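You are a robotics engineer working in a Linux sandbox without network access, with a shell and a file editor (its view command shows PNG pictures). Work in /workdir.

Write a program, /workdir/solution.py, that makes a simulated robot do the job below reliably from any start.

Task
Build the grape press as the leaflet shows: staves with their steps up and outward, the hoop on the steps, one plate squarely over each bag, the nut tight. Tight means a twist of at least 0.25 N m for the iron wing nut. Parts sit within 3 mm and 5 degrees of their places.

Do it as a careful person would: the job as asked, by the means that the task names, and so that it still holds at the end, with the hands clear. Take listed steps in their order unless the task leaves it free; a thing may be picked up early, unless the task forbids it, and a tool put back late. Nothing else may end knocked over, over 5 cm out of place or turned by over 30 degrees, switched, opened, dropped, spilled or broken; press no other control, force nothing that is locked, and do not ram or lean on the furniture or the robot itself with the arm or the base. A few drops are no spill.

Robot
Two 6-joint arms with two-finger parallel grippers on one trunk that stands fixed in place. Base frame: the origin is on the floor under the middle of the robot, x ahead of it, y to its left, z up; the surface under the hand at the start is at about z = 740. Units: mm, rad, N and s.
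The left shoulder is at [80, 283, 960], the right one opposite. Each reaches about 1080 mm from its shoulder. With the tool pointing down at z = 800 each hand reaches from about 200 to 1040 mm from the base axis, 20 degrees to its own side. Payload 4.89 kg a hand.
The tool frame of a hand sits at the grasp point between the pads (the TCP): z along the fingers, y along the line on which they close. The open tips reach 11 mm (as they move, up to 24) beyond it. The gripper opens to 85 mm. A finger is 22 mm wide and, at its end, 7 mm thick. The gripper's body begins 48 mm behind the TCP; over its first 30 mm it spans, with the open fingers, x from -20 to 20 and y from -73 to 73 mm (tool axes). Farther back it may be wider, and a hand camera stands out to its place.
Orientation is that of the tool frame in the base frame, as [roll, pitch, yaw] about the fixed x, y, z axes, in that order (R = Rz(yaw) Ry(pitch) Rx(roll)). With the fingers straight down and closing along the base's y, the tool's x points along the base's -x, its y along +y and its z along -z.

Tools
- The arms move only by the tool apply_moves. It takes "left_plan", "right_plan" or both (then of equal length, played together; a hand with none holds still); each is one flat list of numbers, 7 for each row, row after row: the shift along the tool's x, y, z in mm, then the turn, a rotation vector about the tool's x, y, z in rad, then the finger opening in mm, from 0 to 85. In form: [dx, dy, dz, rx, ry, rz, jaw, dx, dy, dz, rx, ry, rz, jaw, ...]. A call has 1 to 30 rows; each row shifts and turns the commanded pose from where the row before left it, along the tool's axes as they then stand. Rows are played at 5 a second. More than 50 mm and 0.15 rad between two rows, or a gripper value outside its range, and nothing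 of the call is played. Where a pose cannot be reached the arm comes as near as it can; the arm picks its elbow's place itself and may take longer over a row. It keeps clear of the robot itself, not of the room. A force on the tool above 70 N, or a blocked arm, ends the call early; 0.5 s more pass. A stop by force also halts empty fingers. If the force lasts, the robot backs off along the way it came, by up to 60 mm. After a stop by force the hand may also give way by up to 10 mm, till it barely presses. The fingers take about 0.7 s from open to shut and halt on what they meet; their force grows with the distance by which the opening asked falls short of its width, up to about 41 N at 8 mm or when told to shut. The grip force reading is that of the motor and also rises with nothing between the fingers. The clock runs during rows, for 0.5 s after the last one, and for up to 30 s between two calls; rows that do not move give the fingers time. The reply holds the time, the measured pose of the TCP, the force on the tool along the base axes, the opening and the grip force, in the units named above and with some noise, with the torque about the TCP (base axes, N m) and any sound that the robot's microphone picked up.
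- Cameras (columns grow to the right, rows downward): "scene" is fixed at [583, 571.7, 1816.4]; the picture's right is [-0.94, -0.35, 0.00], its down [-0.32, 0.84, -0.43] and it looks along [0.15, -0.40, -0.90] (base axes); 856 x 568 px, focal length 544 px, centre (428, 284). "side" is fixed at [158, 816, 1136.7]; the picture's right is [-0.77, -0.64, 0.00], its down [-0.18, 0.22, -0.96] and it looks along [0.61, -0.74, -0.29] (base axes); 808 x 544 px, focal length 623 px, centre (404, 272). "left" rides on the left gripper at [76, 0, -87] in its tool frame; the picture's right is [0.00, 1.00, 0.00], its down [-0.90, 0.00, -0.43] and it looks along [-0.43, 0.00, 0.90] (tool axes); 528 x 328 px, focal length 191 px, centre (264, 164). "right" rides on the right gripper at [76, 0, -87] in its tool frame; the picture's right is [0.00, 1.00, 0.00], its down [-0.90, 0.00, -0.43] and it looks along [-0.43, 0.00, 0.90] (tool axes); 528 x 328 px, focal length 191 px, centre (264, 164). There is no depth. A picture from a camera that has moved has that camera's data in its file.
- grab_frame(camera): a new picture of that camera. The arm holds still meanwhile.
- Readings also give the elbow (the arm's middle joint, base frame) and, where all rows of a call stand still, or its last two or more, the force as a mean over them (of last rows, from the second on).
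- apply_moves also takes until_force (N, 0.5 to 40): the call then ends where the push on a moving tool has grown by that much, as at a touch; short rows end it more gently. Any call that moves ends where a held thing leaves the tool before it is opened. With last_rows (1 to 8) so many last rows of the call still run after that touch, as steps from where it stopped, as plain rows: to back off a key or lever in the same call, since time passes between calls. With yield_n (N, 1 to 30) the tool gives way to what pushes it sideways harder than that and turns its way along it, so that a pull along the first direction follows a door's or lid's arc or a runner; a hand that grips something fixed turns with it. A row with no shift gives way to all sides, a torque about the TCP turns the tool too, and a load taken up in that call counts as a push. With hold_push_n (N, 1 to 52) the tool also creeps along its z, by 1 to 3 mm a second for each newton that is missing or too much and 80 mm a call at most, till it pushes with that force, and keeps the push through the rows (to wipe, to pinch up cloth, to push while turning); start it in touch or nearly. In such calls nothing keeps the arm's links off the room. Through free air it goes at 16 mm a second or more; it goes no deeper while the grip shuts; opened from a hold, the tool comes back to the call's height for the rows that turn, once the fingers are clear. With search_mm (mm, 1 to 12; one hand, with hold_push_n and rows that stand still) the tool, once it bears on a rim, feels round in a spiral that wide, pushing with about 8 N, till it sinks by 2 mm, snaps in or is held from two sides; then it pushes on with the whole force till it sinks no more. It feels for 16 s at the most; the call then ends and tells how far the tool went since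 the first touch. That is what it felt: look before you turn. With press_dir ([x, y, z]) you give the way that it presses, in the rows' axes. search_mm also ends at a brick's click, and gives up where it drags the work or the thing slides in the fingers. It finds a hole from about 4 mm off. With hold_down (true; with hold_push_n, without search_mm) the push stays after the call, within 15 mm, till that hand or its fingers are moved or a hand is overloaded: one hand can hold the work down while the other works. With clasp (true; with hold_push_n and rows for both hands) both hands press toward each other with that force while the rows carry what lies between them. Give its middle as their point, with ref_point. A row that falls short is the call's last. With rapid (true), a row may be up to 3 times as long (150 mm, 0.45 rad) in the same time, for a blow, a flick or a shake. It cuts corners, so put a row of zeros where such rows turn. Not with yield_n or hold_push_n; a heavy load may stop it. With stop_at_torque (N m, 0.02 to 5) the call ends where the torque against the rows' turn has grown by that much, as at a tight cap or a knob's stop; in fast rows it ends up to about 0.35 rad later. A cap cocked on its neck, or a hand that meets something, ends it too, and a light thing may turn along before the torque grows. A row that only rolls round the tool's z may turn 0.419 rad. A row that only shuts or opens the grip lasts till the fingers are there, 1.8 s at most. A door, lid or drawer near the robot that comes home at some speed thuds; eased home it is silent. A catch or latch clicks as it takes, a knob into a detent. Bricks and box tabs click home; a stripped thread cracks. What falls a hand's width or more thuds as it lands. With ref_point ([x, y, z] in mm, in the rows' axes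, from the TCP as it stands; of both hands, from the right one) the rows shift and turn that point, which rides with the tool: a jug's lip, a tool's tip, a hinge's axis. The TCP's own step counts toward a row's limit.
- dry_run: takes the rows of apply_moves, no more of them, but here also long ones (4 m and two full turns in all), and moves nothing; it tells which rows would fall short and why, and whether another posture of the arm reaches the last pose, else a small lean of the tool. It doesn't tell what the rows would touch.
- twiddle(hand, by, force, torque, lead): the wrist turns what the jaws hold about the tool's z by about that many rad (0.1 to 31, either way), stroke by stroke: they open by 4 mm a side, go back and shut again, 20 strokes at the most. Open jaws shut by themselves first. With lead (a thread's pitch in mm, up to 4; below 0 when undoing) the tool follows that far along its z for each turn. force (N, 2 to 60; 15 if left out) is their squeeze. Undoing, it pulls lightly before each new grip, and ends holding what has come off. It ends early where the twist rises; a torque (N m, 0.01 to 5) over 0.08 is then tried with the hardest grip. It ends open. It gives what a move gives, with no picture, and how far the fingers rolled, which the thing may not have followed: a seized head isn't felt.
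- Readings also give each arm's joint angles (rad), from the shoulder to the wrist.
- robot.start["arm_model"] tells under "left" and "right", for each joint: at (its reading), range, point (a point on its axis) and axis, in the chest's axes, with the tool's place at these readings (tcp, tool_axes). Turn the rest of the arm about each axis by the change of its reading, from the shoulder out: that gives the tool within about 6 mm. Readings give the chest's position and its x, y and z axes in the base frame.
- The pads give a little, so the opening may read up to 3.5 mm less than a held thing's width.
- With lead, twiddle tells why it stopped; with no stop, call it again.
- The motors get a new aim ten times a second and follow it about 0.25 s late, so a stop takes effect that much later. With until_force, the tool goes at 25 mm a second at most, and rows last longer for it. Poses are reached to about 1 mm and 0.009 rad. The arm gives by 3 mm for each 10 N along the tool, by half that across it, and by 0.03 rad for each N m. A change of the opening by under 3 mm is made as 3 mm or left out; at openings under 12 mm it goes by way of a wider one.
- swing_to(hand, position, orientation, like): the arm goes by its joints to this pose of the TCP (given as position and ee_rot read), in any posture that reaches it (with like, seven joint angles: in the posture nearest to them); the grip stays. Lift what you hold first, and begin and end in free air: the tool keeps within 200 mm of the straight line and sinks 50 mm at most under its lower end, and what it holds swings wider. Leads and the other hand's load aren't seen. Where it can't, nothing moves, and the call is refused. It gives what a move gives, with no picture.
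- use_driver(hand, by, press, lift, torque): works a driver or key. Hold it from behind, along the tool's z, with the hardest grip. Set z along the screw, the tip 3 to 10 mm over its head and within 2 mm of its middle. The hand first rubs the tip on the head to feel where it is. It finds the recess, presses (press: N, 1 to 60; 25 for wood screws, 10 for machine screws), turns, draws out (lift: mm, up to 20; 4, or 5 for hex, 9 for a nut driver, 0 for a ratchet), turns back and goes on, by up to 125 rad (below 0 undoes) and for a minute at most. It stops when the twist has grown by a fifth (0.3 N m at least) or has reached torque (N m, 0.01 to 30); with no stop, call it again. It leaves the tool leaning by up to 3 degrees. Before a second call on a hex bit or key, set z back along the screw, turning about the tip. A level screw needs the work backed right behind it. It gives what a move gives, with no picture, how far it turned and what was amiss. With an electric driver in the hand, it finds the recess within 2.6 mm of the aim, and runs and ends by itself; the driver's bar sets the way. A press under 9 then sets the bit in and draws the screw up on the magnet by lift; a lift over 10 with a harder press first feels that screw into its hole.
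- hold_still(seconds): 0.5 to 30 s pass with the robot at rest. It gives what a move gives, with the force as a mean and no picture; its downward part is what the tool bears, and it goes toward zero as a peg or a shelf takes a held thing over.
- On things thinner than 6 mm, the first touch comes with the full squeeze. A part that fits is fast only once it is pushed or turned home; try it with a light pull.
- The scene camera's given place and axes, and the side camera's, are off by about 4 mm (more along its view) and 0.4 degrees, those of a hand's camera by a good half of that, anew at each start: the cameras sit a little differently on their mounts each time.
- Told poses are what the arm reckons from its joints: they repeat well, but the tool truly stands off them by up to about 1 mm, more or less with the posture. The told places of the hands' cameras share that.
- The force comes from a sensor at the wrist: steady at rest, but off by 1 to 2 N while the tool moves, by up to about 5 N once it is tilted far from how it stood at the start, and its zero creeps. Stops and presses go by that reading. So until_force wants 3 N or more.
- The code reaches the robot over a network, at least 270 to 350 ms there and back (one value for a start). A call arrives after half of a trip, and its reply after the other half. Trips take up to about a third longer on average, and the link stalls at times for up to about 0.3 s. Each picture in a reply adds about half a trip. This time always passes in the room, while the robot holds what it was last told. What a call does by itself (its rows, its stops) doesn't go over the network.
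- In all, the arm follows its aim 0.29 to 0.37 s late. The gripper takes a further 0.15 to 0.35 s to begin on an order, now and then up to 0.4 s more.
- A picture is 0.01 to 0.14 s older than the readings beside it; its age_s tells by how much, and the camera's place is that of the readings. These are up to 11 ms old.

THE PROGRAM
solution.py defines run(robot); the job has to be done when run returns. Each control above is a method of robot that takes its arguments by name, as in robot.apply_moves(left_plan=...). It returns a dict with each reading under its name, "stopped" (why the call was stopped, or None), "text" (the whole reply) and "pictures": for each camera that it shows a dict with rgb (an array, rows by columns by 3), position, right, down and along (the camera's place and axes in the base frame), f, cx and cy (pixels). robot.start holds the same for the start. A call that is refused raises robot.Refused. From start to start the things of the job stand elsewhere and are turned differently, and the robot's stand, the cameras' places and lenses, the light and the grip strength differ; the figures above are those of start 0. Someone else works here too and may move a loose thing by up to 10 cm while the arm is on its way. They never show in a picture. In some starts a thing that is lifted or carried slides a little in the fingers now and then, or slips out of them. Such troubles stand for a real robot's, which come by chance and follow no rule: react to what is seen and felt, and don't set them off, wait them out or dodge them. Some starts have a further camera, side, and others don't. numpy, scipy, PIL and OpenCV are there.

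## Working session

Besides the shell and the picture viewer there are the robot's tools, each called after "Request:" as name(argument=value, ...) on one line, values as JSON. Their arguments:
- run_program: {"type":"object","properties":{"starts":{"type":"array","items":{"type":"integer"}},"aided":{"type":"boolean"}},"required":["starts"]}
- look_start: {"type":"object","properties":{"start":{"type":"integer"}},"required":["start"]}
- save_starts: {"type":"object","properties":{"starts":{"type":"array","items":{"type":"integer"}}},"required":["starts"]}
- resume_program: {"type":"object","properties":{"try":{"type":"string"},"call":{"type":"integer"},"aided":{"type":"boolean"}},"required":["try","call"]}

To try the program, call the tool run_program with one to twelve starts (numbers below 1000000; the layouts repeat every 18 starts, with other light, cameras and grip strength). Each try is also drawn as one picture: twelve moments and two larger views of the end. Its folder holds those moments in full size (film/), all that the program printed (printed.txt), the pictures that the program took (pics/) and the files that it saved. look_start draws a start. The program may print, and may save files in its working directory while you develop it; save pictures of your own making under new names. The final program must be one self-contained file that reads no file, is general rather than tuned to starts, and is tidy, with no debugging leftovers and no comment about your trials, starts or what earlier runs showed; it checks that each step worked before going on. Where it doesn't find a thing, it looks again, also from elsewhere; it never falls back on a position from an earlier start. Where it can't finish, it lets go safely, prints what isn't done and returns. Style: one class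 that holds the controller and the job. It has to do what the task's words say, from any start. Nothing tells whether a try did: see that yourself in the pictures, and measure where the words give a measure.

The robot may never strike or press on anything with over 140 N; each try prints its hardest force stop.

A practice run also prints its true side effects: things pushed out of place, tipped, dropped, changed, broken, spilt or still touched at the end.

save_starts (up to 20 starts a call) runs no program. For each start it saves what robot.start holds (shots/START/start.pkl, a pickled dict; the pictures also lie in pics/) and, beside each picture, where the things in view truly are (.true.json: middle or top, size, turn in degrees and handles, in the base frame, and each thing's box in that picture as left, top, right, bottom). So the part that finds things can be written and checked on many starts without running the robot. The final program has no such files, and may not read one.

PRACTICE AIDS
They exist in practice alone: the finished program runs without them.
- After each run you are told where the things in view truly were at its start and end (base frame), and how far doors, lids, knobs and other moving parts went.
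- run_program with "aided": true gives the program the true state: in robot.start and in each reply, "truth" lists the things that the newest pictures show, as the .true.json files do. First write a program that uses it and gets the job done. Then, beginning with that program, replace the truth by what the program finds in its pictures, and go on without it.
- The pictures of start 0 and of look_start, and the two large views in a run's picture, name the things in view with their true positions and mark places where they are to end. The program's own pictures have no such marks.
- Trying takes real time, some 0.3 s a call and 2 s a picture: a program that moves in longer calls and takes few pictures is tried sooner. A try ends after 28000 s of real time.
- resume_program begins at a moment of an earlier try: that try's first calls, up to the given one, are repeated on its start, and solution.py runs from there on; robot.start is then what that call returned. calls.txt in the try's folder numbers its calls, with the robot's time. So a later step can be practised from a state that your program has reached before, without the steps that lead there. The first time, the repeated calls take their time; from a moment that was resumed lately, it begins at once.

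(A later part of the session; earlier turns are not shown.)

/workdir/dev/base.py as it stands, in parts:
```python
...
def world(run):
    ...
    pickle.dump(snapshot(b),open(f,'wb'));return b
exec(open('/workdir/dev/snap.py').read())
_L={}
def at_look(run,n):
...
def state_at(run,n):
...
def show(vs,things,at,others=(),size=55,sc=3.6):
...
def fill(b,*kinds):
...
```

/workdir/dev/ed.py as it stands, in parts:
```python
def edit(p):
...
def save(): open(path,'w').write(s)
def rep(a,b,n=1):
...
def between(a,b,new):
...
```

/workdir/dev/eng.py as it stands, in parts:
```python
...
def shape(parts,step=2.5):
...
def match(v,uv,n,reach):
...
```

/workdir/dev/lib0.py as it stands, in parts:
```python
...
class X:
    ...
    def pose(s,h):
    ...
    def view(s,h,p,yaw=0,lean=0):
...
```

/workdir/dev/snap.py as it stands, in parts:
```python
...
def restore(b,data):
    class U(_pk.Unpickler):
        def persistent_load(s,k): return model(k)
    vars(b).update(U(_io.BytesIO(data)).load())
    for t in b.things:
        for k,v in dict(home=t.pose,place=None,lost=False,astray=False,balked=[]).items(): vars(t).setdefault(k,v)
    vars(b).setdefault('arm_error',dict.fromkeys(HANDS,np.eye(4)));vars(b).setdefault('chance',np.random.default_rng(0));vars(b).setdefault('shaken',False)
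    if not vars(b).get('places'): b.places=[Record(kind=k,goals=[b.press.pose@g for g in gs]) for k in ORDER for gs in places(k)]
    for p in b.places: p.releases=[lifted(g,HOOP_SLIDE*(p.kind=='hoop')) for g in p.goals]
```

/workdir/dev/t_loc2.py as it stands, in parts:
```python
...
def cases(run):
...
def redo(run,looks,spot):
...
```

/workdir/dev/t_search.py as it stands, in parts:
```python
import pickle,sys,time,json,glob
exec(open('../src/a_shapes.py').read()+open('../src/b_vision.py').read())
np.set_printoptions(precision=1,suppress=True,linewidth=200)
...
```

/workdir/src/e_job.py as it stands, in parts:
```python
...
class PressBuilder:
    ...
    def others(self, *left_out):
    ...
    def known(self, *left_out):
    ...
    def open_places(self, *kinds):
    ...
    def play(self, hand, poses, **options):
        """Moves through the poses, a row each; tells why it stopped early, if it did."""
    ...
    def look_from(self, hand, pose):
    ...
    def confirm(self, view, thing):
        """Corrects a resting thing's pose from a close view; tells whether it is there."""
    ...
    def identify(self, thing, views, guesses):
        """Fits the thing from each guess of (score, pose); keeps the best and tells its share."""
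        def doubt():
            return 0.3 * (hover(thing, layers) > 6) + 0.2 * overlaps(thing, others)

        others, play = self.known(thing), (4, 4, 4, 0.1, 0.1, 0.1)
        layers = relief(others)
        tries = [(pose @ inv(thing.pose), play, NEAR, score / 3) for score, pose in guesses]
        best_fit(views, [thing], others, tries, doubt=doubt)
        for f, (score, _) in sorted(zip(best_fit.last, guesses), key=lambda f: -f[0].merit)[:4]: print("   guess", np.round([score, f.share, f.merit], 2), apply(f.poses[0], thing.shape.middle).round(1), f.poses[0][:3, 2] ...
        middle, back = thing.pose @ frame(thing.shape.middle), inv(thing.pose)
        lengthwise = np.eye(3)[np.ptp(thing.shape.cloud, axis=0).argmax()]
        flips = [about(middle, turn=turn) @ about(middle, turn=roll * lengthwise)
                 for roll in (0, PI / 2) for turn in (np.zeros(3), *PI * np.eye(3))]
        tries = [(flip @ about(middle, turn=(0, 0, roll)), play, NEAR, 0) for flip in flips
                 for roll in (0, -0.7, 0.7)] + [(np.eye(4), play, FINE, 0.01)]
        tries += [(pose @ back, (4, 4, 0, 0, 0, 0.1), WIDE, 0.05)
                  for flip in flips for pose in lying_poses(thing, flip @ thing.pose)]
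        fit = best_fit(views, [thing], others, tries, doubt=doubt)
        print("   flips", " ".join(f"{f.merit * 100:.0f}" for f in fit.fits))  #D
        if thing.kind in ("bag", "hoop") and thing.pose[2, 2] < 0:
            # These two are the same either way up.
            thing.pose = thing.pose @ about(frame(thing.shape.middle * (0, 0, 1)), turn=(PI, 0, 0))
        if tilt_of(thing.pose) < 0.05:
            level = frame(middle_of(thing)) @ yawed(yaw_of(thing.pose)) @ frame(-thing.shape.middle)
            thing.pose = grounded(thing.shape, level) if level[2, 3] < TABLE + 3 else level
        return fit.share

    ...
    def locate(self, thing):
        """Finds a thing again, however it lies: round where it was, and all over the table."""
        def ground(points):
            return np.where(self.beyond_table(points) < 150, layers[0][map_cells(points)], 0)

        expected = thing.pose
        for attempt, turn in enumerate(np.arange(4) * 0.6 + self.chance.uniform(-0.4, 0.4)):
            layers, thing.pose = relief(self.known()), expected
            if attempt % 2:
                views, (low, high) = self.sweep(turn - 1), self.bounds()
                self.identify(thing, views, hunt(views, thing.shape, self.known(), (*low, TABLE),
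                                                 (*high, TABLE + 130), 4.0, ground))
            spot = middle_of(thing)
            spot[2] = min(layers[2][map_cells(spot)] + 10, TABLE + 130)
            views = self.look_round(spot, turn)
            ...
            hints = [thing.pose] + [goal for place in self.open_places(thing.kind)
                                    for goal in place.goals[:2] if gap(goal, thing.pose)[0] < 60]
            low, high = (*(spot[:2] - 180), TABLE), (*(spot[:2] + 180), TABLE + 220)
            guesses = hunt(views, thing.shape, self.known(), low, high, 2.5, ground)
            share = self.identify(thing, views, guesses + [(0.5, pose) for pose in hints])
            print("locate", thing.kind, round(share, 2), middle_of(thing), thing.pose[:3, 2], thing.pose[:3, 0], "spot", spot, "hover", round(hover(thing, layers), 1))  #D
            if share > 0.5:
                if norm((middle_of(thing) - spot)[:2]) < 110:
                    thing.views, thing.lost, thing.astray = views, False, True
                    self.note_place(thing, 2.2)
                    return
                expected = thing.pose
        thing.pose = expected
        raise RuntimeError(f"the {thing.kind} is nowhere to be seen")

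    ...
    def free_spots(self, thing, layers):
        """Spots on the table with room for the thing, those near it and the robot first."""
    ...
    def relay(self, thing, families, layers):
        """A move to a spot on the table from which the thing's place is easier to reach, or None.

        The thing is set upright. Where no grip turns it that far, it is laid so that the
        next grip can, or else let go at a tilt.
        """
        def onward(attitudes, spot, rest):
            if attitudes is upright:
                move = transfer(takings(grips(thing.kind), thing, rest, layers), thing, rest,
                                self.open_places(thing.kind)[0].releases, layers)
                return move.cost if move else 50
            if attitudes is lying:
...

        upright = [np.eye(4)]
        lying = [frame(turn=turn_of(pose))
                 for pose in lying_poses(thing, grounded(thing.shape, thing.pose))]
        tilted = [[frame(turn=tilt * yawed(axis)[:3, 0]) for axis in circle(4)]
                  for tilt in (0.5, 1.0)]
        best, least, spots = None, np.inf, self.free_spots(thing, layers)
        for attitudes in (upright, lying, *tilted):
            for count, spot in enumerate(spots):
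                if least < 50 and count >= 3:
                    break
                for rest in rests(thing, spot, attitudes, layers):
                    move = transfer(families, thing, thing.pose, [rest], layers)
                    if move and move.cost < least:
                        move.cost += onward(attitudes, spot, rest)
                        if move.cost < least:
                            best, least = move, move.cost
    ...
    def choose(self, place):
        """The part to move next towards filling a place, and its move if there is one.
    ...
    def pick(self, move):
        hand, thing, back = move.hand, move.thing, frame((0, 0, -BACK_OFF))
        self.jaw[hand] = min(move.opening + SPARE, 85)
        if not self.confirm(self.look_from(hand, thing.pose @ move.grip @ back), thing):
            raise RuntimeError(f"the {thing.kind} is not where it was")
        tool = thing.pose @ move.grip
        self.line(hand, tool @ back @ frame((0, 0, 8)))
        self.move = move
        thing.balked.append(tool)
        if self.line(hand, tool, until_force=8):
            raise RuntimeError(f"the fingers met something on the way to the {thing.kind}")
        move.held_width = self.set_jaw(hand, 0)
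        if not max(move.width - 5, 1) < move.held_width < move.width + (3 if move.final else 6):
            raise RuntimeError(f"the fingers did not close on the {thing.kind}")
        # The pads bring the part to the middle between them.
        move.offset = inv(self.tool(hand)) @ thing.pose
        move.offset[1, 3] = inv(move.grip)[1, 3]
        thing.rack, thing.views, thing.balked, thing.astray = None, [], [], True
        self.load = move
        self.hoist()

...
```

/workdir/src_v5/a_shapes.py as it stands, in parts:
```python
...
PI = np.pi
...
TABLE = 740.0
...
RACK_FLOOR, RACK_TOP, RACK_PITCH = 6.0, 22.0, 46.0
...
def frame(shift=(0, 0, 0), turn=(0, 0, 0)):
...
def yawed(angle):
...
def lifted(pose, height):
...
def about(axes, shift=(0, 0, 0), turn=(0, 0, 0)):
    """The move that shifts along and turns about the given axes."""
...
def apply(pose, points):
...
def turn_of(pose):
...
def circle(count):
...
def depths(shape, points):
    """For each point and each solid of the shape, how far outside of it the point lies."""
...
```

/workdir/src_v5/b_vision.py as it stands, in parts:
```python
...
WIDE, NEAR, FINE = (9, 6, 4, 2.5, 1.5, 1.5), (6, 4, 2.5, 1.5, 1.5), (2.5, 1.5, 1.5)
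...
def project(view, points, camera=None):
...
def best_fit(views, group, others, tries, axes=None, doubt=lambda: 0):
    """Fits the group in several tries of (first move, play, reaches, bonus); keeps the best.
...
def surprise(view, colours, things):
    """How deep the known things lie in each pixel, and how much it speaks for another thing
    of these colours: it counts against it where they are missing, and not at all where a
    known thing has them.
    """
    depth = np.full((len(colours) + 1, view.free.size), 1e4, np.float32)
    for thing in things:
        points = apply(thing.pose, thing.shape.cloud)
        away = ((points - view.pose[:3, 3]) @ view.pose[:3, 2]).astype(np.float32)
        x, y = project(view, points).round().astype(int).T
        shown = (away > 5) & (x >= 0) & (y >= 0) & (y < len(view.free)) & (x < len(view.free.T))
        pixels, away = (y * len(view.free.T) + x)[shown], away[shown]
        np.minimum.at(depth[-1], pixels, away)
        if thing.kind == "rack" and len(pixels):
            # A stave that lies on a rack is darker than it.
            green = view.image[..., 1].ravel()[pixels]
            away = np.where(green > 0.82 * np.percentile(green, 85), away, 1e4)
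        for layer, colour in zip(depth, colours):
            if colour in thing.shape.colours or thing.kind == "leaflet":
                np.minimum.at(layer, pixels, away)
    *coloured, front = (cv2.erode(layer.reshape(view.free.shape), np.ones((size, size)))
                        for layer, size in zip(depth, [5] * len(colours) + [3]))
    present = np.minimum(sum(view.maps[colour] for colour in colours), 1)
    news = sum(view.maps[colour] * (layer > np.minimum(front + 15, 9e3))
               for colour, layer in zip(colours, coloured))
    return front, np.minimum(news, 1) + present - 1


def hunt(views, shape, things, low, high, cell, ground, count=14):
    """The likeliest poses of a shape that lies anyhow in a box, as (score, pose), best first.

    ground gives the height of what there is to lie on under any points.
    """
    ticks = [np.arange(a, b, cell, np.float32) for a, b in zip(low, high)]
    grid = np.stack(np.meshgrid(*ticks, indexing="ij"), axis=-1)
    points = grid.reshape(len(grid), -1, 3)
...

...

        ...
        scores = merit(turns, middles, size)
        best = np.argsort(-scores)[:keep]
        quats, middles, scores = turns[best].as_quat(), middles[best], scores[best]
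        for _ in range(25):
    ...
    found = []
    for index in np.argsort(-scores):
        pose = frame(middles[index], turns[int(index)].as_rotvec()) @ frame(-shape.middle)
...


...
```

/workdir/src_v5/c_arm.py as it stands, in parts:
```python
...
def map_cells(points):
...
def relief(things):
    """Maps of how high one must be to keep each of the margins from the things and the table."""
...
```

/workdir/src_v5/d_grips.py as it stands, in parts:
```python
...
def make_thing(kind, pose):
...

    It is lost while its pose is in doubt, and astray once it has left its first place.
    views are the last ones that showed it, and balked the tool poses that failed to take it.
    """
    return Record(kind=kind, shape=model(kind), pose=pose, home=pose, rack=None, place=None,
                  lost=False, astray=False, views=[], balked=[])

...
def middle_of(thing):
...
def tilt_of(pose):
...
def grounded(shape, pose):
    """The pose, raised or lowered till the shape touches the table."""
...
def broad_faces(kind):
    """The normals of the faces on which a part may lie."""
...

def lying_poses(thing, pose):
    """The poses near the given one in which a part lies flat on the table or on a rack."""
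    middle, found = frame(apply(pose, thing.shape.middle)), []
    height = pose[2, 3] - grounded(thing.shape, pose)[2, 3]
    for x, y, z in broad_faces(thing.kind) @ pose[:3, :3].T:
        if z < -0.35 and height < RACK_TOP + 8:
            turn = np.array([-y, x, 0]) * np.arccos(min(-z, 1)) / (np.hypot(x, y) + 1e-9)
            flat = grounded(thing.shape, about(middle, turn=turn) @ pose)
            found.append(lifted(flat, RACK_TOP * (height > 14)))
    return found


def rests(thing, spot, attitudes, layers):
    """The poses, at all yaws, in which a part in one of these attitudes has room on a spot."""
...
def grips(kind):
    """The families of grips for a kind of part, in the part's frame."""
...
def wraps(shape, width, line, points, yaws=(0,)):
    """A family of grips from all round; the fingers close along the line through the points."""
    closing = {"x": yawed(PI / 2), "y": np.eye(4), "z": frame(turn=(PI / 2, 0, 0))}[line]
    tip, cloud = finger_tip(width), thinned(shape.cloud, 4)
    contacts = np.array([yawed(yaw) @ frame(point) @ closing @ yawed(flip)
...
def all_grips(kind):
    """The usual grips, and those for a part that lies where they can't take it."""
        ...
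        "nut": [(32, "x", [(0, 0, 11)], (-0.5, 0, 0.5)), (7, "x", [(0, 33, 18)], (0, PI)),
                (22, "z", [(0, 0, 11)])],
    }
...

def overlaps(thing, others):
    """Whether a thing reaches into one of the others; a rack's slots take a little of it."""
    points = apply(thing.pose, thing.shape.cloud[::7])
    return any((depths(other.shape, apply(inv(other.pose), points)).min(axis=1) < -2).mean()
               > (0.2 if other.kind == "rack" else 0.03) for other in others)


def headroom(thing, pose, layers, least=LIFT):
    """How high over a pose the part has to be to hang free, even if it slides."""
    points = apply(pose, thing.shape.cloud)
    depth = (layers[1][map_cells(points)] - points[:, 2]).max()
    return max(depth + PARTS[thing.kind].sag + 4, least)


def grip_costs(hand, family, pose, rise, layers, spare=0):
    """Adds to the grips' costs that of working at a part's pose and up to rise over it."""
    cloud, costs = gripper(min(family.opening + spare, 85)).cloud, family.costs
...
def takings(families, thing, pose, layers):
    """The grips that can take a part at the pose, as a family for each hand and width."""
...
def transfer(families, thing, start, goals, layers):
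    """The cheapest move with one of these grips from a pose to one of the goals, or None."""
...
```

View /workdir/pics/m.png

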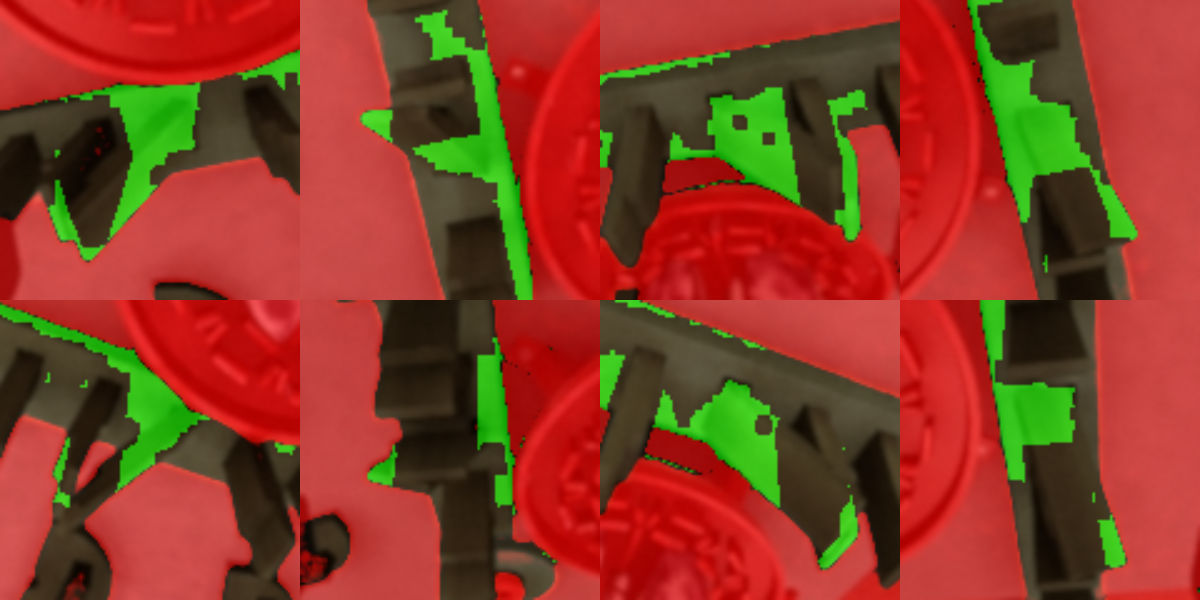

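```bash
cd /workdir && cat > dev/t_hue.py <<'E'
exec(open('/workdir/dev/base.py').read())
import re
def owner(v,things):
    D=np.full(v.free.size,1e4,np.float32);K=np.full(v.free.size,-1)
    Ds=[]
    for t in things:
        p=apply(t.pose,t.shape.cloud);away=((p-v.pose[:3,3])@v.pose[:3,2]).astype(np.float32);x,y=project(v,p).round().astype(int).T
        ok=(away>5)&(x>=0)&(y>=0)&(y<328)&(x<528);d=np.full(v.free.size,1e4,np.float32);np.minimum.at(d,(y*528+x)[ok],away[ok]);Ds.append(cv2.erode(d.reshape(328,528),np.ones((5,5))))
    Ds=np.array(Ds);k=Ds.argmin(0);k[Ds.min(0)>400]=-1;return k
for run in sorted(glob.glob('/workdir/runs/027*')):
    run=run.split('/')[-1];L=open(f'/workdir/runs/{run}/printed.txt').read().splitlines();ns=[]
    for i,l in enumerate(L):
        if l.startswith('MOVE stave'): ns.append(int(next(re.match(r'#(\d+)',x).group(1) for x in L[i:] if 'grab_frame' in x)))
    for n in (ns[1],ns[3]):
        b,v=at_look(run,n);k=owner(v,b.things);lg=np.log(v.image+8);red=lg[...,0]-lg[...,1];blue=lg[...,2]-lg[...,1];out=[]
        for kind in('rack','stave'):
            m=np.isin(k,[i for i,t in enumerate(b.things) if t.kind==kind and (t.kind=='rack' or t.rack)]).astype(np.uint8);m=(cv2.erode(m,np.ones((7,7)))>0)&(v.free>0.5)
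            if kind=='rack': g0=np.percentile(lg[...,1][m],85);r0=np.median(red[m]);b0=np.median(blue[m])
            out.append(f"{kind} n{m.sum()} light {np.percentile(lg[...,1][m]-g0,(10,30,50,90))} red {np.percentile(red[m]-r0,(10,30,50,70,90))}")
        print(run[4:],v.camera[0],round(r0,2),*out)
E
python dev/t_hue.py
```

```text
start29 l 0.2 rack n4406 light [-0.68 -0.4  -0.25  0.05] red [-0.07 -0.03  0.    0.03  0.05] stave n9466 light [-1.54 -1.27 -0.94 -0.38] red [0.06 0.11 0.16 0.23 0.3 ]
start29 l 0.19 rack n5667 light [-0.81 -0.32 -0.17  0.06] red [-0.06 -0.02  0.    0.02  0.05] stave n7455 light [-1.46 -1.12 -0.8  -0.33] red [0.05 0.11 0.14 0.21 0.29]
start30 l 0.16 rack n2573 light [-0.94 -0.65 -0.45  0.05] red [-0.08 -0.04  0.    0.04  0.06] stave n7999 light [-1.68 -1.45 -1.16 -0.49] red [0.06 0.12 0.17 0.22 0.3 ]
start30 l 0.17 rack n3570 light [-0.97 -0.52 -0.29  0.06] red [-0.07 -0.03  0.    0.03  0.06] stave n7402 light [-1.58 -1.36 -1.14 -0.44] red [0.06 0.12 0.19 0.24 0.3 ]
start31 l 0.21 rack n2366 light [-0.86 -0.53 -0.34  0.06] red [-0.08 -0.04  0.    0.03  0.06] stave n7425 light [-1.34 -1.09 -0.86 -0.31] red [0.04 0.09 0.13 0.17 0.22]
start31 l 0.2 rack n3331 light [-0.85 -0.48 -0.26  0.03] red [-0.06 -0.03  0.    0.03  0.07] stave n7183 light [-1.3  -1.09 -0.91 -0.27] red [0.04 0.1  0.14 0.18 0.22]
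start32 l 0.17 rack n1744 light [-0.95 -0.59 -0.4   0.06] red [-0.09 -0.05  0.    0.03  0.05] stave n7522 light [-1.48 -1.24 -0.96 -0.42] red [0.03 0.1  0.13 0.17 0.23]
start32 l 0.18 rack n2413 light [-0.72 -0.49 -0.29  0.05] red [-0.08 -0.03  0.    0.02  0.04] stave n7017 light [-1.38 -1.16 -0.93 -0.36] red [0.03 0.09 0.13 0.18 0.22]
start33 l 0.15 rack n3636 light [-0.39 -0.3  -0.13  0.03] red [-0.06 -0.03  0.    0.02  0.03] stave n7872 light [-1.29 -1.08 -0.81 -0.31] red [0.06 0.1  0.16 0.19 0.24]
start33 l 0.13 rack n4785 light [-0.51 -0.24 -0.08  0.01] red [-0.03 -0.01  0.    0.02  0.07] stave n7626 light [-1.34 -1.15 -0.95 -0.34] red [0.07 0.13 0.19 0.22 0.26]
start34 l 0.16 rack n3423 light [-0.5  -0.29 -0.12  0.02] red [-0.05 -0.01  0.    0.01  0.04] stave n7910 light [-1.24 -1.08 -0.85 -0.26] red [0.06 0.1  0.16 0.21 0.25]
start34 l 0.16 rack n4759 light [-0.65 -0.24 -0.12  0.02] red [-0.03 -0.01  0.    0.01  0.04] stave n6490 light [-1.29 -1.05 -0.79 -0.31] red [0.05 0.11 0.15 0.2  0.26]
start36 r 0.17 rack n2215 light [-0.94 -0.29 -0.18  0.04] red [-0.04 -0.02  0.    0.02  0.06] stave n7160 light [-1.62 -1.4  -1.24 -0.45] red [0.09 0.17 0.23 0.27 0.33]
start36 l 0.18 rack n3719 light [-0.43 -0.3  -0.15  0.03] red [-0.05 -0.03  0.    0.02  0.04] stave n8399 light [-1.4  -1.17 -0.9  -0.38] red [0.07 0.11 0.16 0.2  0.24]
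start37 l 0.18 rack n4689 light [-0.71 -0.31 -0.16  0.02] red [-0.05 -0.02  0.    0.02  0.06] stave n7379 light [-1.02 -0.82 -0.64 -0.23] red [0.04 0.09 0.14 0.17 0.19]
start37 r 0.11 rack n4468 light [-0.36 -0.19 -0.12  0.04] red [-0.06 -0.02  0.    0.02  0.04] stave n7208 light [-1.32 -1.07 -0.84 -0.31] red [0.06 0.12 0.18 0.21 0.25]
```

```bash
cd /workdir && python - <<'E'
exec(open('dev/ed.py').read())
edit('src/b_vision.py')
between('''        if thing.kind == "rack" and len(pixels):''','''        for layer, colour in zip(depth, colours):''','''        wooden = view.maps["wood"].ravel()[pixels] > 0.5
        if thing.kind == "rack" and wooden.any():
            # A stave that lies on a rack is redder than it.
            red, green, _ = np.log(view.image.reshape(-1, 3)[pixels] + 8).T
            away = np.where(red - green < np.percentile((red - green)[wooden], 30) + 0.09, away, 1e4)
''')
rep('''def hunt(views, shape, things, low, high, cell, ground, count=14):''','''def varied(scores, middles):
    """The order of the scores, best first, but with those that crowd one spot held back."""
    spots = np.round(middles / 20) @ (1, 1e3, 1e6)
    order = np.lexsort((-scores, spots))
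    rank = np.arange(len(order)) - np.searchsorted(spots[order], spots[order])
    return order[np.argsort(0.02 * np.log1p(rank) - scores[order])]


def hunt(views, shape, things, low, high, cell, ground, count=30):''')
rep("best = np.argsort(-scores)[:keep]","best = varied(scores, middles)[:keep]")
rep("for index in np.argsort(-scores):","for index in varied(scores, middles):")
save()
edit('src/d_grips.py')
between('def overlaps(','def headroom(','''def overlaps(thing, others):
    """Whether a thing reaches into one of the others; staves in a rack have some play."""
    cloud = apply(thing.pose, thing.shape.cloud[::7])
    for other in others:
        points = apply(inv(other.pose), cloud)
        inside = depths(other.shape, points).min(axis=1) < -2
        if other.kind == "rack":
            x, y, z = points.T
            inside &= ((np.abs(x % RACK_PITCH - RACK_PITCH / 2) > 11) | (np.abs(y) > 18)
                       | (z < RACK_FLOOR - 3))
        if inside.mean() > (0.2 if other.rack else 0.03):
            return True
    return False


''')
rep('''def rests(thing, spot''','''def settles(shape, attitude):
    """Whether a part that is let go at this tilt drops back on its base."""
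    points = apply(attitude, shape.cloud)
    lean = attitude[:2, 2] / norm(attitude[:2, 2])
    return (points[points[:, 2].argmin()] - apply(attitude, shape.middle))[:2] @ lean > 5


def rests(thing, spot''')
save()
edit('src/e_job.py')
between('''        The thing is set upright. Where''','''            for count, spot in enumerate(spots):''','''        The thing is set upright, or let go at a tilt from which it drops upright. Where no
        grip turns it that far, it is laid so that the next grip can, or else let go anyhow.
        """
        def onward(attitudes, spot, rest):
            if attitudes is upright:
                move = transfer(takings(grips(thing.kind), thing, rest, layers), thing, rest,
                                self.open_places(thing.kind)[0].releases, layers)
                return move.cost if move else 50
            if attitudes is lying:
                move = transfer(takings(all_grips(thing.kind), thing, rest, layers), thing, rest,
                                rests(thing, spot, upright, layers), layers)
                return move.cost if move else np.inf
            return 2 * tilt_of(rest) + self.chance.uniform(0, 2)

        upright = [np.eye(4)]
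        lying = [frame(turn=turn_of(pose))
                 for pose in lying_poses(thing, grounded(thing.shape, thing.pose))]
        tilted = [frame(turn=tilt * yawed(axis)[:3, 0])
                  for tilt in (0.45, 0.75, 1.0, 1.3) for axis in circle(4)]
        settling = [attitude for attitude in tilted if settles(thing.shape, attitude)]
        best, least, spots = None, np.inf, self.free_spots(thing, layers)
        for attitudes in (upright, settling, lying, tilted):
''')
save()
E
cat > dev/t_rel.py <<'E'
exec(open('/workdir/dev/base.py').read())
for run,n,kind in (('028_start8',518,'nut'),('028_start10',49,'bag'),('028_start8',686,'nut'),('028_start8',68,'bag'),('028_start12',608,'nut'),('028_start9',725,'nut'),('028_start9',439,'plate')):
    b=state_at(run,n);t=[q for q in b.things if q.kind==kind and q.astray and not q.place][0];t0=time.time();t.balked=[]
    m=b.choose(b.open_places(kind)[0])[1]
    print(run,n,kind,t.pose[:3,2],m and (m.hand,m.width,m.goal[:3,3].round(),round(tilt_of(m.goal),2),(inv(m.goal)@(0,0,1,0))[:3].round(2),round(m.cost,1),(m.goal@m.grip)[:3,2].round(2)),f'{time.time()-t0:.0f}s')
E
python dev/t_rel.py; python dev/t_loc2.py stave 027_start37 028_start7 | cut -c1-200
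```

```text
028_start8 518 nut [ 0.84 -0.54 -0.  ] ('right', 22, array([ 859., -290.,  763.]), np.float64(0.75), array([-0.  , -0.68,  0.73]), np.float64(3.8), array([ 0.77,  0.42, -0.48])) 1s
028_start10 49 bag [ 0.29 -0.95  0.09] ('left', 50, array([904., -67., 774.]), np.float64(0.75), array([-0.  , -0.68,  0.73]), np.float64(4.5), array([ 0.13, -0.93, -0.34])) 1s
028_start8 686 nut [ 0.51 -0.36 -0.79] None 29s
028_start8 68 bag [ 0.73 -0.69  0.  ] ('right', 50, array([ 715., -398.,  784.]), np.float64(1.0), array([-0.  , -0.84,  0.54]), np.float64(4.8), array([ 0.89, -0.2 , -0.42])) 1s
028_start12 608 nut [ 0.15 -0.61 -0.78] None 38s
028_start9 725 nut [ 0.11  0.61 -0.79] None 30s
028_start9 439 plate [ 0.96 -0.02 -0.28] ('right', 13, array([ 910., -197.,  769.]), np.float64(0.45), array([-0.43,  0.  ,  0.9 ]), np.float64(3.1), array([ 0.23,  0.87, -0.43])) 3s
027_start37 133 stave 0.45 0.83 NEW [797.83 -25.42 779.73] [0.99 0.02 0.12] -> [755. -51. 801.] [-0.56 -0.19  0.8 ] [-0.83  0.19 -0.53] 7s
027_start37 159 stave 0.66 0.87 NEW [813.71 -30.07 747.  ] [ 1.    0.03 -0.  ] -> [755. -51. 801.] [-0.56 -0.2   0.8 ] [-0.82  0.21 -0.53] 6s
027_start37 177 stave 0.61 0.81 same 5s
027_start37 270 stave 0.86 0.86 same 7s
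028_start7 125 stave 0.88 0.93 same 4s
028_start7 220 stave 0.82 0.82 same 5s
028_start7 269 stave 0.94 0.94 same 6s
028_start7 364 stave 0.81 0.81 same 6s
```

```bash
cd /workdir && python - <<'E'
exec(open('dev/ed.py').read())
edit('src/d_grips.py')
rep('''    closing = {"x": yawed(PI / 2), "y": np.eye(4), "z": frame(turn=(PI / 2, 0, 0))}[line]
''','''    closing = {"x": yawed(PI / 2), "y": np.eye(4), "z": frame(turn=(PI / 2, 0, 0)),
               "xz": yawed(PI / 2) @ frame(turn=(0.6, 0, 0))}[line]
''')
rep('''                (22, "z", [(0, 0, 11)])],''','''                (22, "z", [(0, 0, 11)]), (38, "xz", [(0, 0, 11)], (0, PI))],''')
save()
edit('src/e_job.py')
rep("for tilt in (0.45, 0.75, 1.0, 1.3) for axis","for tilt in (0.45, 0.75, 1.0, 1.3, 1.8) for axis")
save()
E
python dev/t_rel.py
```

```text
028_start8 518 nut [ 0.84 -0.54 -0.  ] ('right', 22, array([ 859., -290.,  763.]), np.float64(0.75), array([-0.  , -0.68,  0.73]), np.float64(3.8), array([ 0.77,  0.42, -0.48])) 1s
028_start10 49 bag [ 0.29 -0.95  0.09] ('right', 50, array([492., 335., 784.]), np.float64(1.0), array([-0.  , -0.84,  0.54]), np.float64(4.8), array([ 0.77,  0.49, -0.42])) 1s
028_start8 686 nut [ 0.51 -0.36 -0.79] ('right', 38, array([ 687., -305.,  783.]), np.float64(1.3), array([0.  , 0.96, 0.27]), np.float64(4.6), array([ 0.54,  0.66, -0.53])) 1s
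028_start8 68 bag [ 0.73 -0.69  0.  ] ('right', 50, array([ 720., -341.,  784.]), np.float64(1.0), array([-0.  , -0.84,  0.54]), np.float64(4.8), array([ 0.87,  0.27, -0.42])) 1s
028_start12 608 nut [ 0.15 -0.61 -0.78] ('right', 38, array([ 608., -327.,  783.]), np.float64(1.3), array([-0.  , -0.96,  0.27]), np.float64(4.6), array([ 0.45,  0.72, -0.53])) 1s
028_start9 725 nut [ 0.11  0.61 -0.79] ('right', 38, array([ 618., -375.,  783.]), np.float64(1.3), array([-0.  , -0.96,  0.27]), np.float64(5.0), array([ 0.49,  0.69, -0.53])) 1s
028_start9 439 plate [ 0.96 -0.02 -0.28] ('right', 13, array([ 910., -197.,  769.]), np.float64(0.45), array([-0.43,  0.  ,  0.9 ]), np.float64(3.1), array([ 0.23,  0.87, -0.43])) 3s
```

```bash
cd /workdir && python - <<'E'
exec(open('dev/ed.py').read())
edit('src/e_job.py')
rep("for tilt in (0.45, 0.75, 1.0, 1.3, 1.8) for axis","for tilt in (0.45, 0.75, 1.0, 1.3) for axis")
rep('''        if not self.confirm(self.look_from(hand, thing.pose @ move.grip @ back), thing):
            raise''','''        view = self.look_from(hand, thing.pose @ move.grip @ back)
        certain, thing.certain = thing.certain, False
        if not (self.confirm(view, thing) or certain):
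            raise''')
rep('''        expected = thing.pose
        for attempt''','''        expected, last_seen = thing.pose, middle_of(thing)
        for attempt''')
rep('''                    thing.views, thing.lost, thing.astray = views, False, True
''','''                    thing.views, thing.lost, thing.astray = views, False, True
                    thing.certain = share > 0.65 and norm(middle_of(thing) - last_seen) < 2
''')
save()
edit('src/d_grips.py')
rep('''    It is lost while its pose is in doubt, and astray once it has left its first place.
''','''    It is lost while its pose is in doubt, astray once it has left its first place, and certain
    when a search has just found it unmoved, whatever one poor close view may make of it.
''')
rep("lost=False, astray=False, views=[], balked=[])","lost=False, astray=False, certain=False, views=[], balked=[])")
save()
edit('dev/snap.py')
rep("astray=False,balked=[])","astray=False,certain=False,balked=[])")
save()
E
cat > dev/t_blk.py <<'E'
exec(open('/workdir/dev/t_loc2.py').read().split("if __name__")[0])
run='028_start3';C=[c for c in cases(run) if c[1]=='block'];rows=[]
for looks,kind,share,(mid,z,x,spot) in (C[0],C[2]):
    b,t,vs,s=redo(run,looks,spot);o=b.known(t);print(s,middle_of(t),t.pose[:3,2])
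    rows.append(np.hstack([cv2.resize(i,(300,300)) for i in show(vs,[t],(757,-28,765),others=o,size=80,sc=2)]))
cv2.imwrite('pics/m.png',np.vstack(rows)[...,::-1])
rng=np.random.default_rng(0)
for w in ('007_start0','008_start5','008_start9'):
  for i in range(3):
    b=world(w);fill(b,'bag','stave','hoop','plate');t=[q for q in b.things if q.kind=='block'][0];t.astray=True
    t.pose=grounded(t.shape,frame(t.pose[:3,3],(0,0,rng.uniform(0,6.28)))@frame(turn=(0,PI-0.46,0)));t0=time.time();L=relief(b.others(t))
    fam=takings(all_grips('block'),t,t.pose,L);m=b.choose(b.open_places('block')[0])[1]
    print(w,t.pose[:3,3].round(),t.pose[:3,2],[(f.hand,f.width,len(f.poses)) for f in fam],m and (m.hand,m.width,round(tilt_of(m.goal),2),round(m.cost,1)),f'{time.time()-t0:.0f}s')
E
python dev/t_blk.py
```

```text
0.9136757023592442 [747.02 -39.29 775.  ] [0. 0. 1.]
0.4861802247511078 [752.9  -12.79 770.72] [0.14 0.56 0.81]
007_start0 [1052. -373.  772.] [-0.29 -0.34 -0.9 ] [('right', 12, 87)] ('right', 12, np.float64(0.45), np.float64(3.1)) 2s
007_start0 [1052. -373.  772.] [-0.05  0.44 -0.9 ] [] None 0s
007_start0 [1052. -373.  772.] [ 0.43  0.11 -0.9 ] [] None 0s
008_start5 [ 894. -130.  772.] [ 0.44  0.05 -0.9 ] [] None 0s
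008_start5 [ 894. -130.  772.] [ 0.17 -0.41 -0.9 ] [('right', 12, 40)] ('right', 12, np.float64(0.45), np.float64(3.2)) 1s
008_start5 [ 894. -130.  772.] [ 0.38 -0.23 -0.9 ] [('right', 12, 4)] ('right', 12, np.float64(0.75), np.float64(5.8)) 1s
008_start9 [ 809. -356.  772.] [-0.35 -0.28 -0.9 ] [('right', 12, 127)] ('right', 12, np.float64(0.45), np.float64(3.2)) 3s
008_start9 [ 809. -356.  772.] [-0.06 -0.44 -0.9 ] [('right', 12, 86)] ('right', 12, np.float64(0.45), np.float64(3.3)) 2s
008_start9 [ 809. -356.  772.] [-0.43 -0.12 -0.9 ] [('right', 12, 130)] ('right', 12, np.float64(0.45), np.float64(3.3)) 3s
```

View /workdir/pics/m.png

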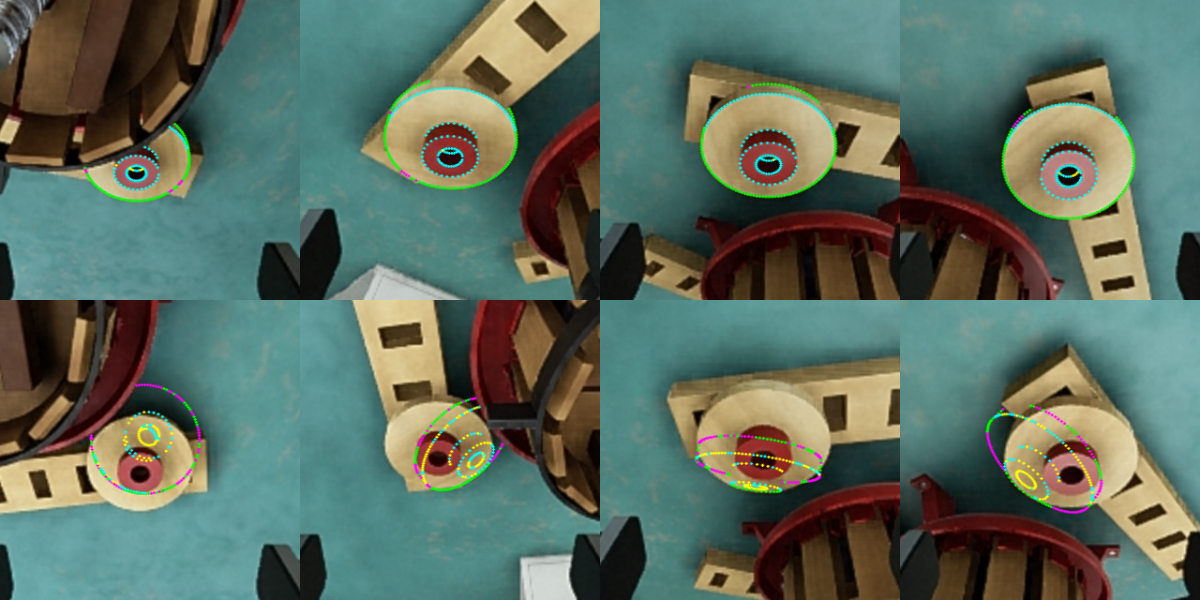

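```bash
cd /workdir && python - <<'E'
exec(open('dev/ed.py').read())
edit('src/d_grips.py')
between('def lying_poses(','def settles(','''def lying_poses(thing, pose):
    """The poses near the given one in which a part lies flat on the table, the nearest first."""
    middle, found = frame(apply(pose, thing.shape.middle)), []
    for x, y, z in sorted(broad_faces(thing.kind) @ pose[:3, :3].T, key=lambda normal: normal[2]):
        if z < -0.35:
            turn = np.array([-y, x, 0]) * np.arccos(min(-z, 1)) / (np.hypot(x, y) + 1e-9)
            found.append(grounded(thing.shape, about(middle, turn=turn) @ pose))
    return found


''')
save()
edit('src/e_job.py')
rep('''        lying = [frame(turn=turn_of(pose))
                 for pose in lying_poses(thing, grounded(thing.shape, thing.pose))]
''','''        lying = [frame(turn=turn_of(pose)) for pose in lying_poses(thing, thing.pose)]
''')
between('''        others, play = self.known(thing), (4, 4, 4, 0.1, 0.1, 0.1)''','''        print("   flips"''','''        def tries(pose, bonus, faces):
            """From the pose as it is, and laid flat on the table or on a rack beneath it."""
            back, points = inv(thing.pose), apply(pose, thing.shape.cloud)
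            flats = lying_poses(thing, pose)[:faces] if points[:, 2].min() < TABLE + 35 else []
            rises = {0, RACK_TOP * (layers[0][map_cells(points)].max() > TABLE + 10)}
            return [(pose @ back, play, NEAR, bonus)] + [
                (lifted(flat, rise) @ back, (4, 4, 0, 0, 0, 0.1), WIDE, bonus + 0.05)
                for flat in flats for rise in rises]

        others, play = self.known(thing), (4, 4, 4, 0.1, 0.1, 0.1)
        layers = relief(others)
        best_fit(views, [thing], others, doubt=doubt,
                 tries=[item for score, pose in guesses for item in tries(pose, score / 3, 1)])
        for f in sorted(best_fit.last, key=lambda f: -f.merit)[:3]: print("   guess", np.round([f.share, f.merit], 2), apply(f.poses[0], thing.shape.middle).round(1), f.poses[0][:3, 2], f.poses[0][:3, 0])  #D
        middle, again = thing.pose @ frame(thing.shape.middle), [(np.eye(4), play, FINE, 0.01)]
        lengthwise = np.eye(3)[np.ptp(thing.shape.cloud, axis=0).argmax()]
        for flip, roll in itertools.product((np.zeros(3), *PI * np.eye(3)), (0, PI / 2)):
            turned = about(middle, turn=flip) @ about(middle, turn=roll * lengthwise)
            again += tries(turned @ thing.pose, 0, 3)
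            again += [(turned @ about(middle, turn=(0, 0, spin)), play, NEAR, 0)
                      for spin in (-0.7, 0.7)]
        fit = best_fit(views, [thing], others, again, doubt=doubt)
''')
rep('''print("   flips", " ".join(f"{f.merit * 100:.0f}" for f in fit.fits))  #D''','''print("   flips", " ".join(f"{m * 100:.0f}" for m in sorted([f.merit for f in fit.fits])[::-1][:10]))  #D''')
save()
E
(timeout 570 python dev/t_loc2.py plate,hoop,block 028_start9 028_start3 028_start8  2>&1 | cut -c1-200) > /tmp/a.txt & (cd /workdir; timeout 570 python dev/t_loc2.py stave,bag 027_start37 028_start7 028_start3 028_start8 027_start32 2>&1 | cut -c1-200) > /tmp/b.txt; wait; cat /tmp/a.txt /tmp/b.txt
```

```text
028_start9 317 hoop 0.98 0.98 same 46s
028_start9 373 plate 0.31 0.86 NEW [ 780.49 -277.44  758.62] [ 0.69  0.02 -0.73] -> [ 775. -311.  769.] [ 0.96 -0.02 -0.28] [-0.27  0.13 -0.95] 18s
028_start9 401 plate 0.38 0.88 NEW [ 772.77 -271.39  774.2 ] [ 0.92  0.03 -0.39] -> [ 776. -311.  770.] [ 0.96 -0.02 -0.28] [-0.27  0.13 -0.95] 22s
028_start9 411 plate 0.37 0.89 NEW [ 783.98 -282.78  758.62] [ 0.69  0.02 -0.73] -> [ 775. -311.  770.] [ 0.96 -0.02 -0.28] [-0.28  0.13 -0.95] 20s
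028_start9 439 plate 0.89 0.89 same 20s
028_start9 472 plate 0.87 0.87 same 15s
028_start9 490 plate 0.84 0.84 same 15s
028_start9 530 plate 0.92 0.92 same 13s
028_start9 545 plate 0.87 0.87 same 13s
028_start3 326 hoop 0.71 0.71 same 59s
028_start3 497 plate 0.93 0.93 same 16s
028_start3 533 block 0.42 0.91 NEW [756.78 -27.58 760.38] [-0.26 -0.36 -0.9 ] -> [747. -39. 775.] [0. 0. 1.] [0.92 0.39 0.  ] 31s
028_start3 561 block 0.42 0.53 NEW [677.89 217.62 780.93] [ 0.29  0.9  -0.32] -> [698.  94. 760.] [-0.2  0.4 -0.9] [-0.96 -0.27  0.09] 30s
028_start3 570 block 0.47 0.88 NEW [755.45 -28.   760.38] [-0.23 -0.38 -0.9 ] -> [747. -39. 775.] [0. 0. 1.] [-0.77 -0.64  0.  ] 16s
028_start3 598 block 0.48 0.35 NEW [698.84 209.89 766.49] [ 0.32  0.73 -0.6 ] -> [713. 201. 782.] [-0.38  0.23 -0.9 ] [-0.15 -0.97 -0.18] 16s
028_start8 374 plate 0.88 0.88 same 12s
028_start8 419 plate 0.91 0.91 same 6s
028_start8 454 block 0.91 0.92 same 8s
027_start37 79 bag 0.73 0.73 same 12s
027_start37 133 stave 0.45 0.83 NEW [797.83 -25.42 779.73] [0.99 0.02 0.12] -> [755. -51. 801.] [-0.56 -0.19  0.8 ] [-0.83  0.19 -0.53] 22s
027_start37 159 stave 0.66 0.87 NEW [813.71 -30.07 747.  ] [ 1.    0.03 -0.  ] -> [755. -51. 801.] [-0.56 -0.2   0.8 ] [-0.82  0.21 -0.53] 23s
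027_start37 177 stave 0.61 0.81 same 20s
027_start37 270 stave 0.86 0.86 same 21s
028_start7 70 bag 0.83 0.83 same 11s
028_start7 125 stave 0.88 0.93 same 16s
028_start7 220 stave 0.82 0.82 same 13s
028_start7 269 stave 0.94 0.94 same 17s
028_start7 364 stave 0.81 0.81 same 16s
028_start3 67 bag 0.91 0.91 same 11s
028_start3 344 stave 0.82 0.82 same 12s
028_start3 353 stave 0.79 0.79 same 14s
028_start3 362 stave 0.82 0.82 same 16s
028_start3 397 stave 0.85 0.85 same 13s
028_start3 408 stave 0.85 0.85 same 15s
028_start3 435 stave 0.83 0.83 same 10s
028_start8 68 bag 0.7 0.69 same 13s
028_start8 92 bag 0.84 0.84 same 12s
027_start32 57 bag 0.73 0.73 same 9s
027_start32 221 stave 0.64 0.64 same 22s
```

```bash
cd /workdir; ls; cat build.sh; wc -l src/*.py; cat dev/x_drop.py; cat dev/sum.sh; ls runs | tail -20
```

```text
__pycache__
build.sh
dev
pics
runs
shots
solution.py
src
src_v1
src_v2
src_v3
src_v4
src_v5
start0
#!/bin/bash
# ./build.sh [final | extra dev files]
cd /workdir
if [ "$1" = final ]; then cat src/*.py | grep -v '#D$' > solution.py; else cat src/*.py dev/snap.py dev/hook.py "$@" > solution.py; fi
python -m py_compile solution.py && wc -l solution.py
  256 src/a_shapes.py
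  389 src/b_vision.py
  166 src/c_arm.py
  310 src/d_grips.py
  831 src/e_job.py
 1952 total

# ---- injected slips early in the carry; what can't be recovered is skipped
def dev_run(robot):
    b=PressBuilder(robot);rng=np.random.default_rng(int(abs(robot.start['left_position'][0])*10+_time.time())%100000)
    play,seat,drag,locate=b.play,b.seat,b.drag,b.locate
    def my_seat():
        t=b.load.thing;h=b.load.hand
        if rng.random()<DROP[t.kind] and getattr(t,'drops',0)<1:
            rows=[];b.play=lambda h,p,**o:rows.extend(p);aim=dict(b.aim);res=b.resume;b.resume=lambda h:None
            try: b.travel(h,lifted(b.load.goal,b.load.rise)@inv(b.load.offset))
            finally: b.play=play;b.resume=res;b.aim=aim
            k=max(1,int(len(rows)*rng.uniform(0.1,1.0)**1.5));t.drops=1
            play(h,rows[:k-1]);load,b.load=b.load,None;b.jaw[h]=min(load.width+8,85);play(h,rows[k-1:k]*1);b.jaw[h]=0;play(h,[b.aim[h]])
            t.pose=b.tool(h)@load.offset;b.load=load
            print('The dev drop',t.kind,f'{k}/{len(rows)} at',(middle_of(t)-b.press.pose[:3,3]).round())
            b.check_load('left the tool')
        return seat()
    def skip(t,why):
        print('The dev skip',t.kind,why,(middle_of(t)-b.press.pose[:3,3]).round(),t.pose[:3,2])
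        if t.kind in('hoop','bag','stave'): p=b.open_places(t.kind)[0];b.places=[q for q in b.places if q is not p];t.kind='jug';t.lost=False
        else: raise KeyError('dev end')
    def my_drag(t):
        t.nogrip=getattr(t,'nogrip',0)+1
        if t.nogrip>4: return skip(t,'no grip')
        return drag(t)
    def my_locate(t):
        try: return locate(t)
        except RuntimeError as e:
            if 'nowhere' in str(e): skip(t,'unseen');t.pose=lifted(t.pose,-500)
            raise
    b.seat,b.drag,b.locate=my_seat,my_drag,my_locate
    b.tighten=lambda nut:None
    try: b.build()
    except KeyError: pass
DROP=dict(bag=0.25,stave=0.06,hoop=0.7,plate=0.6,block=0.7,nut=0.8)
#!/bin/bash
# short account of the tries of a batch
for d in /workdir/runs/$1*; do echo "== $(basename $d): $(grep -c '^MOVE' $d/printed.txt) moves, $(grep -o '^#[0-9]* t[0-9]*' $d/printed.txt | tail -1), $(grep '^real time' $d/printed.txt)"
awk '/^#[0-9]/{n=$1} /^Trying|^locate|Trouble|Error|^Not|^The |^Stopped/{print "   " n, substr($0,1,170)}' $d/printed.txt | head -${2:-14}; grep '^twist' $d/printed.txt | tail -1 | cut -c1-12 | tr '\n' ' '; grep '^nut' $d/printed.txt | tail -1; done
023_start2
024_start13
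025_start0
026_start2
027_start29
027_start30
027_start31
027_start32
027_start33
027_start34
027_start36
027_start37
028_start10
028_start12
028_start16
028_start3
028_start4
028_start7
028_start8
028_start9
```

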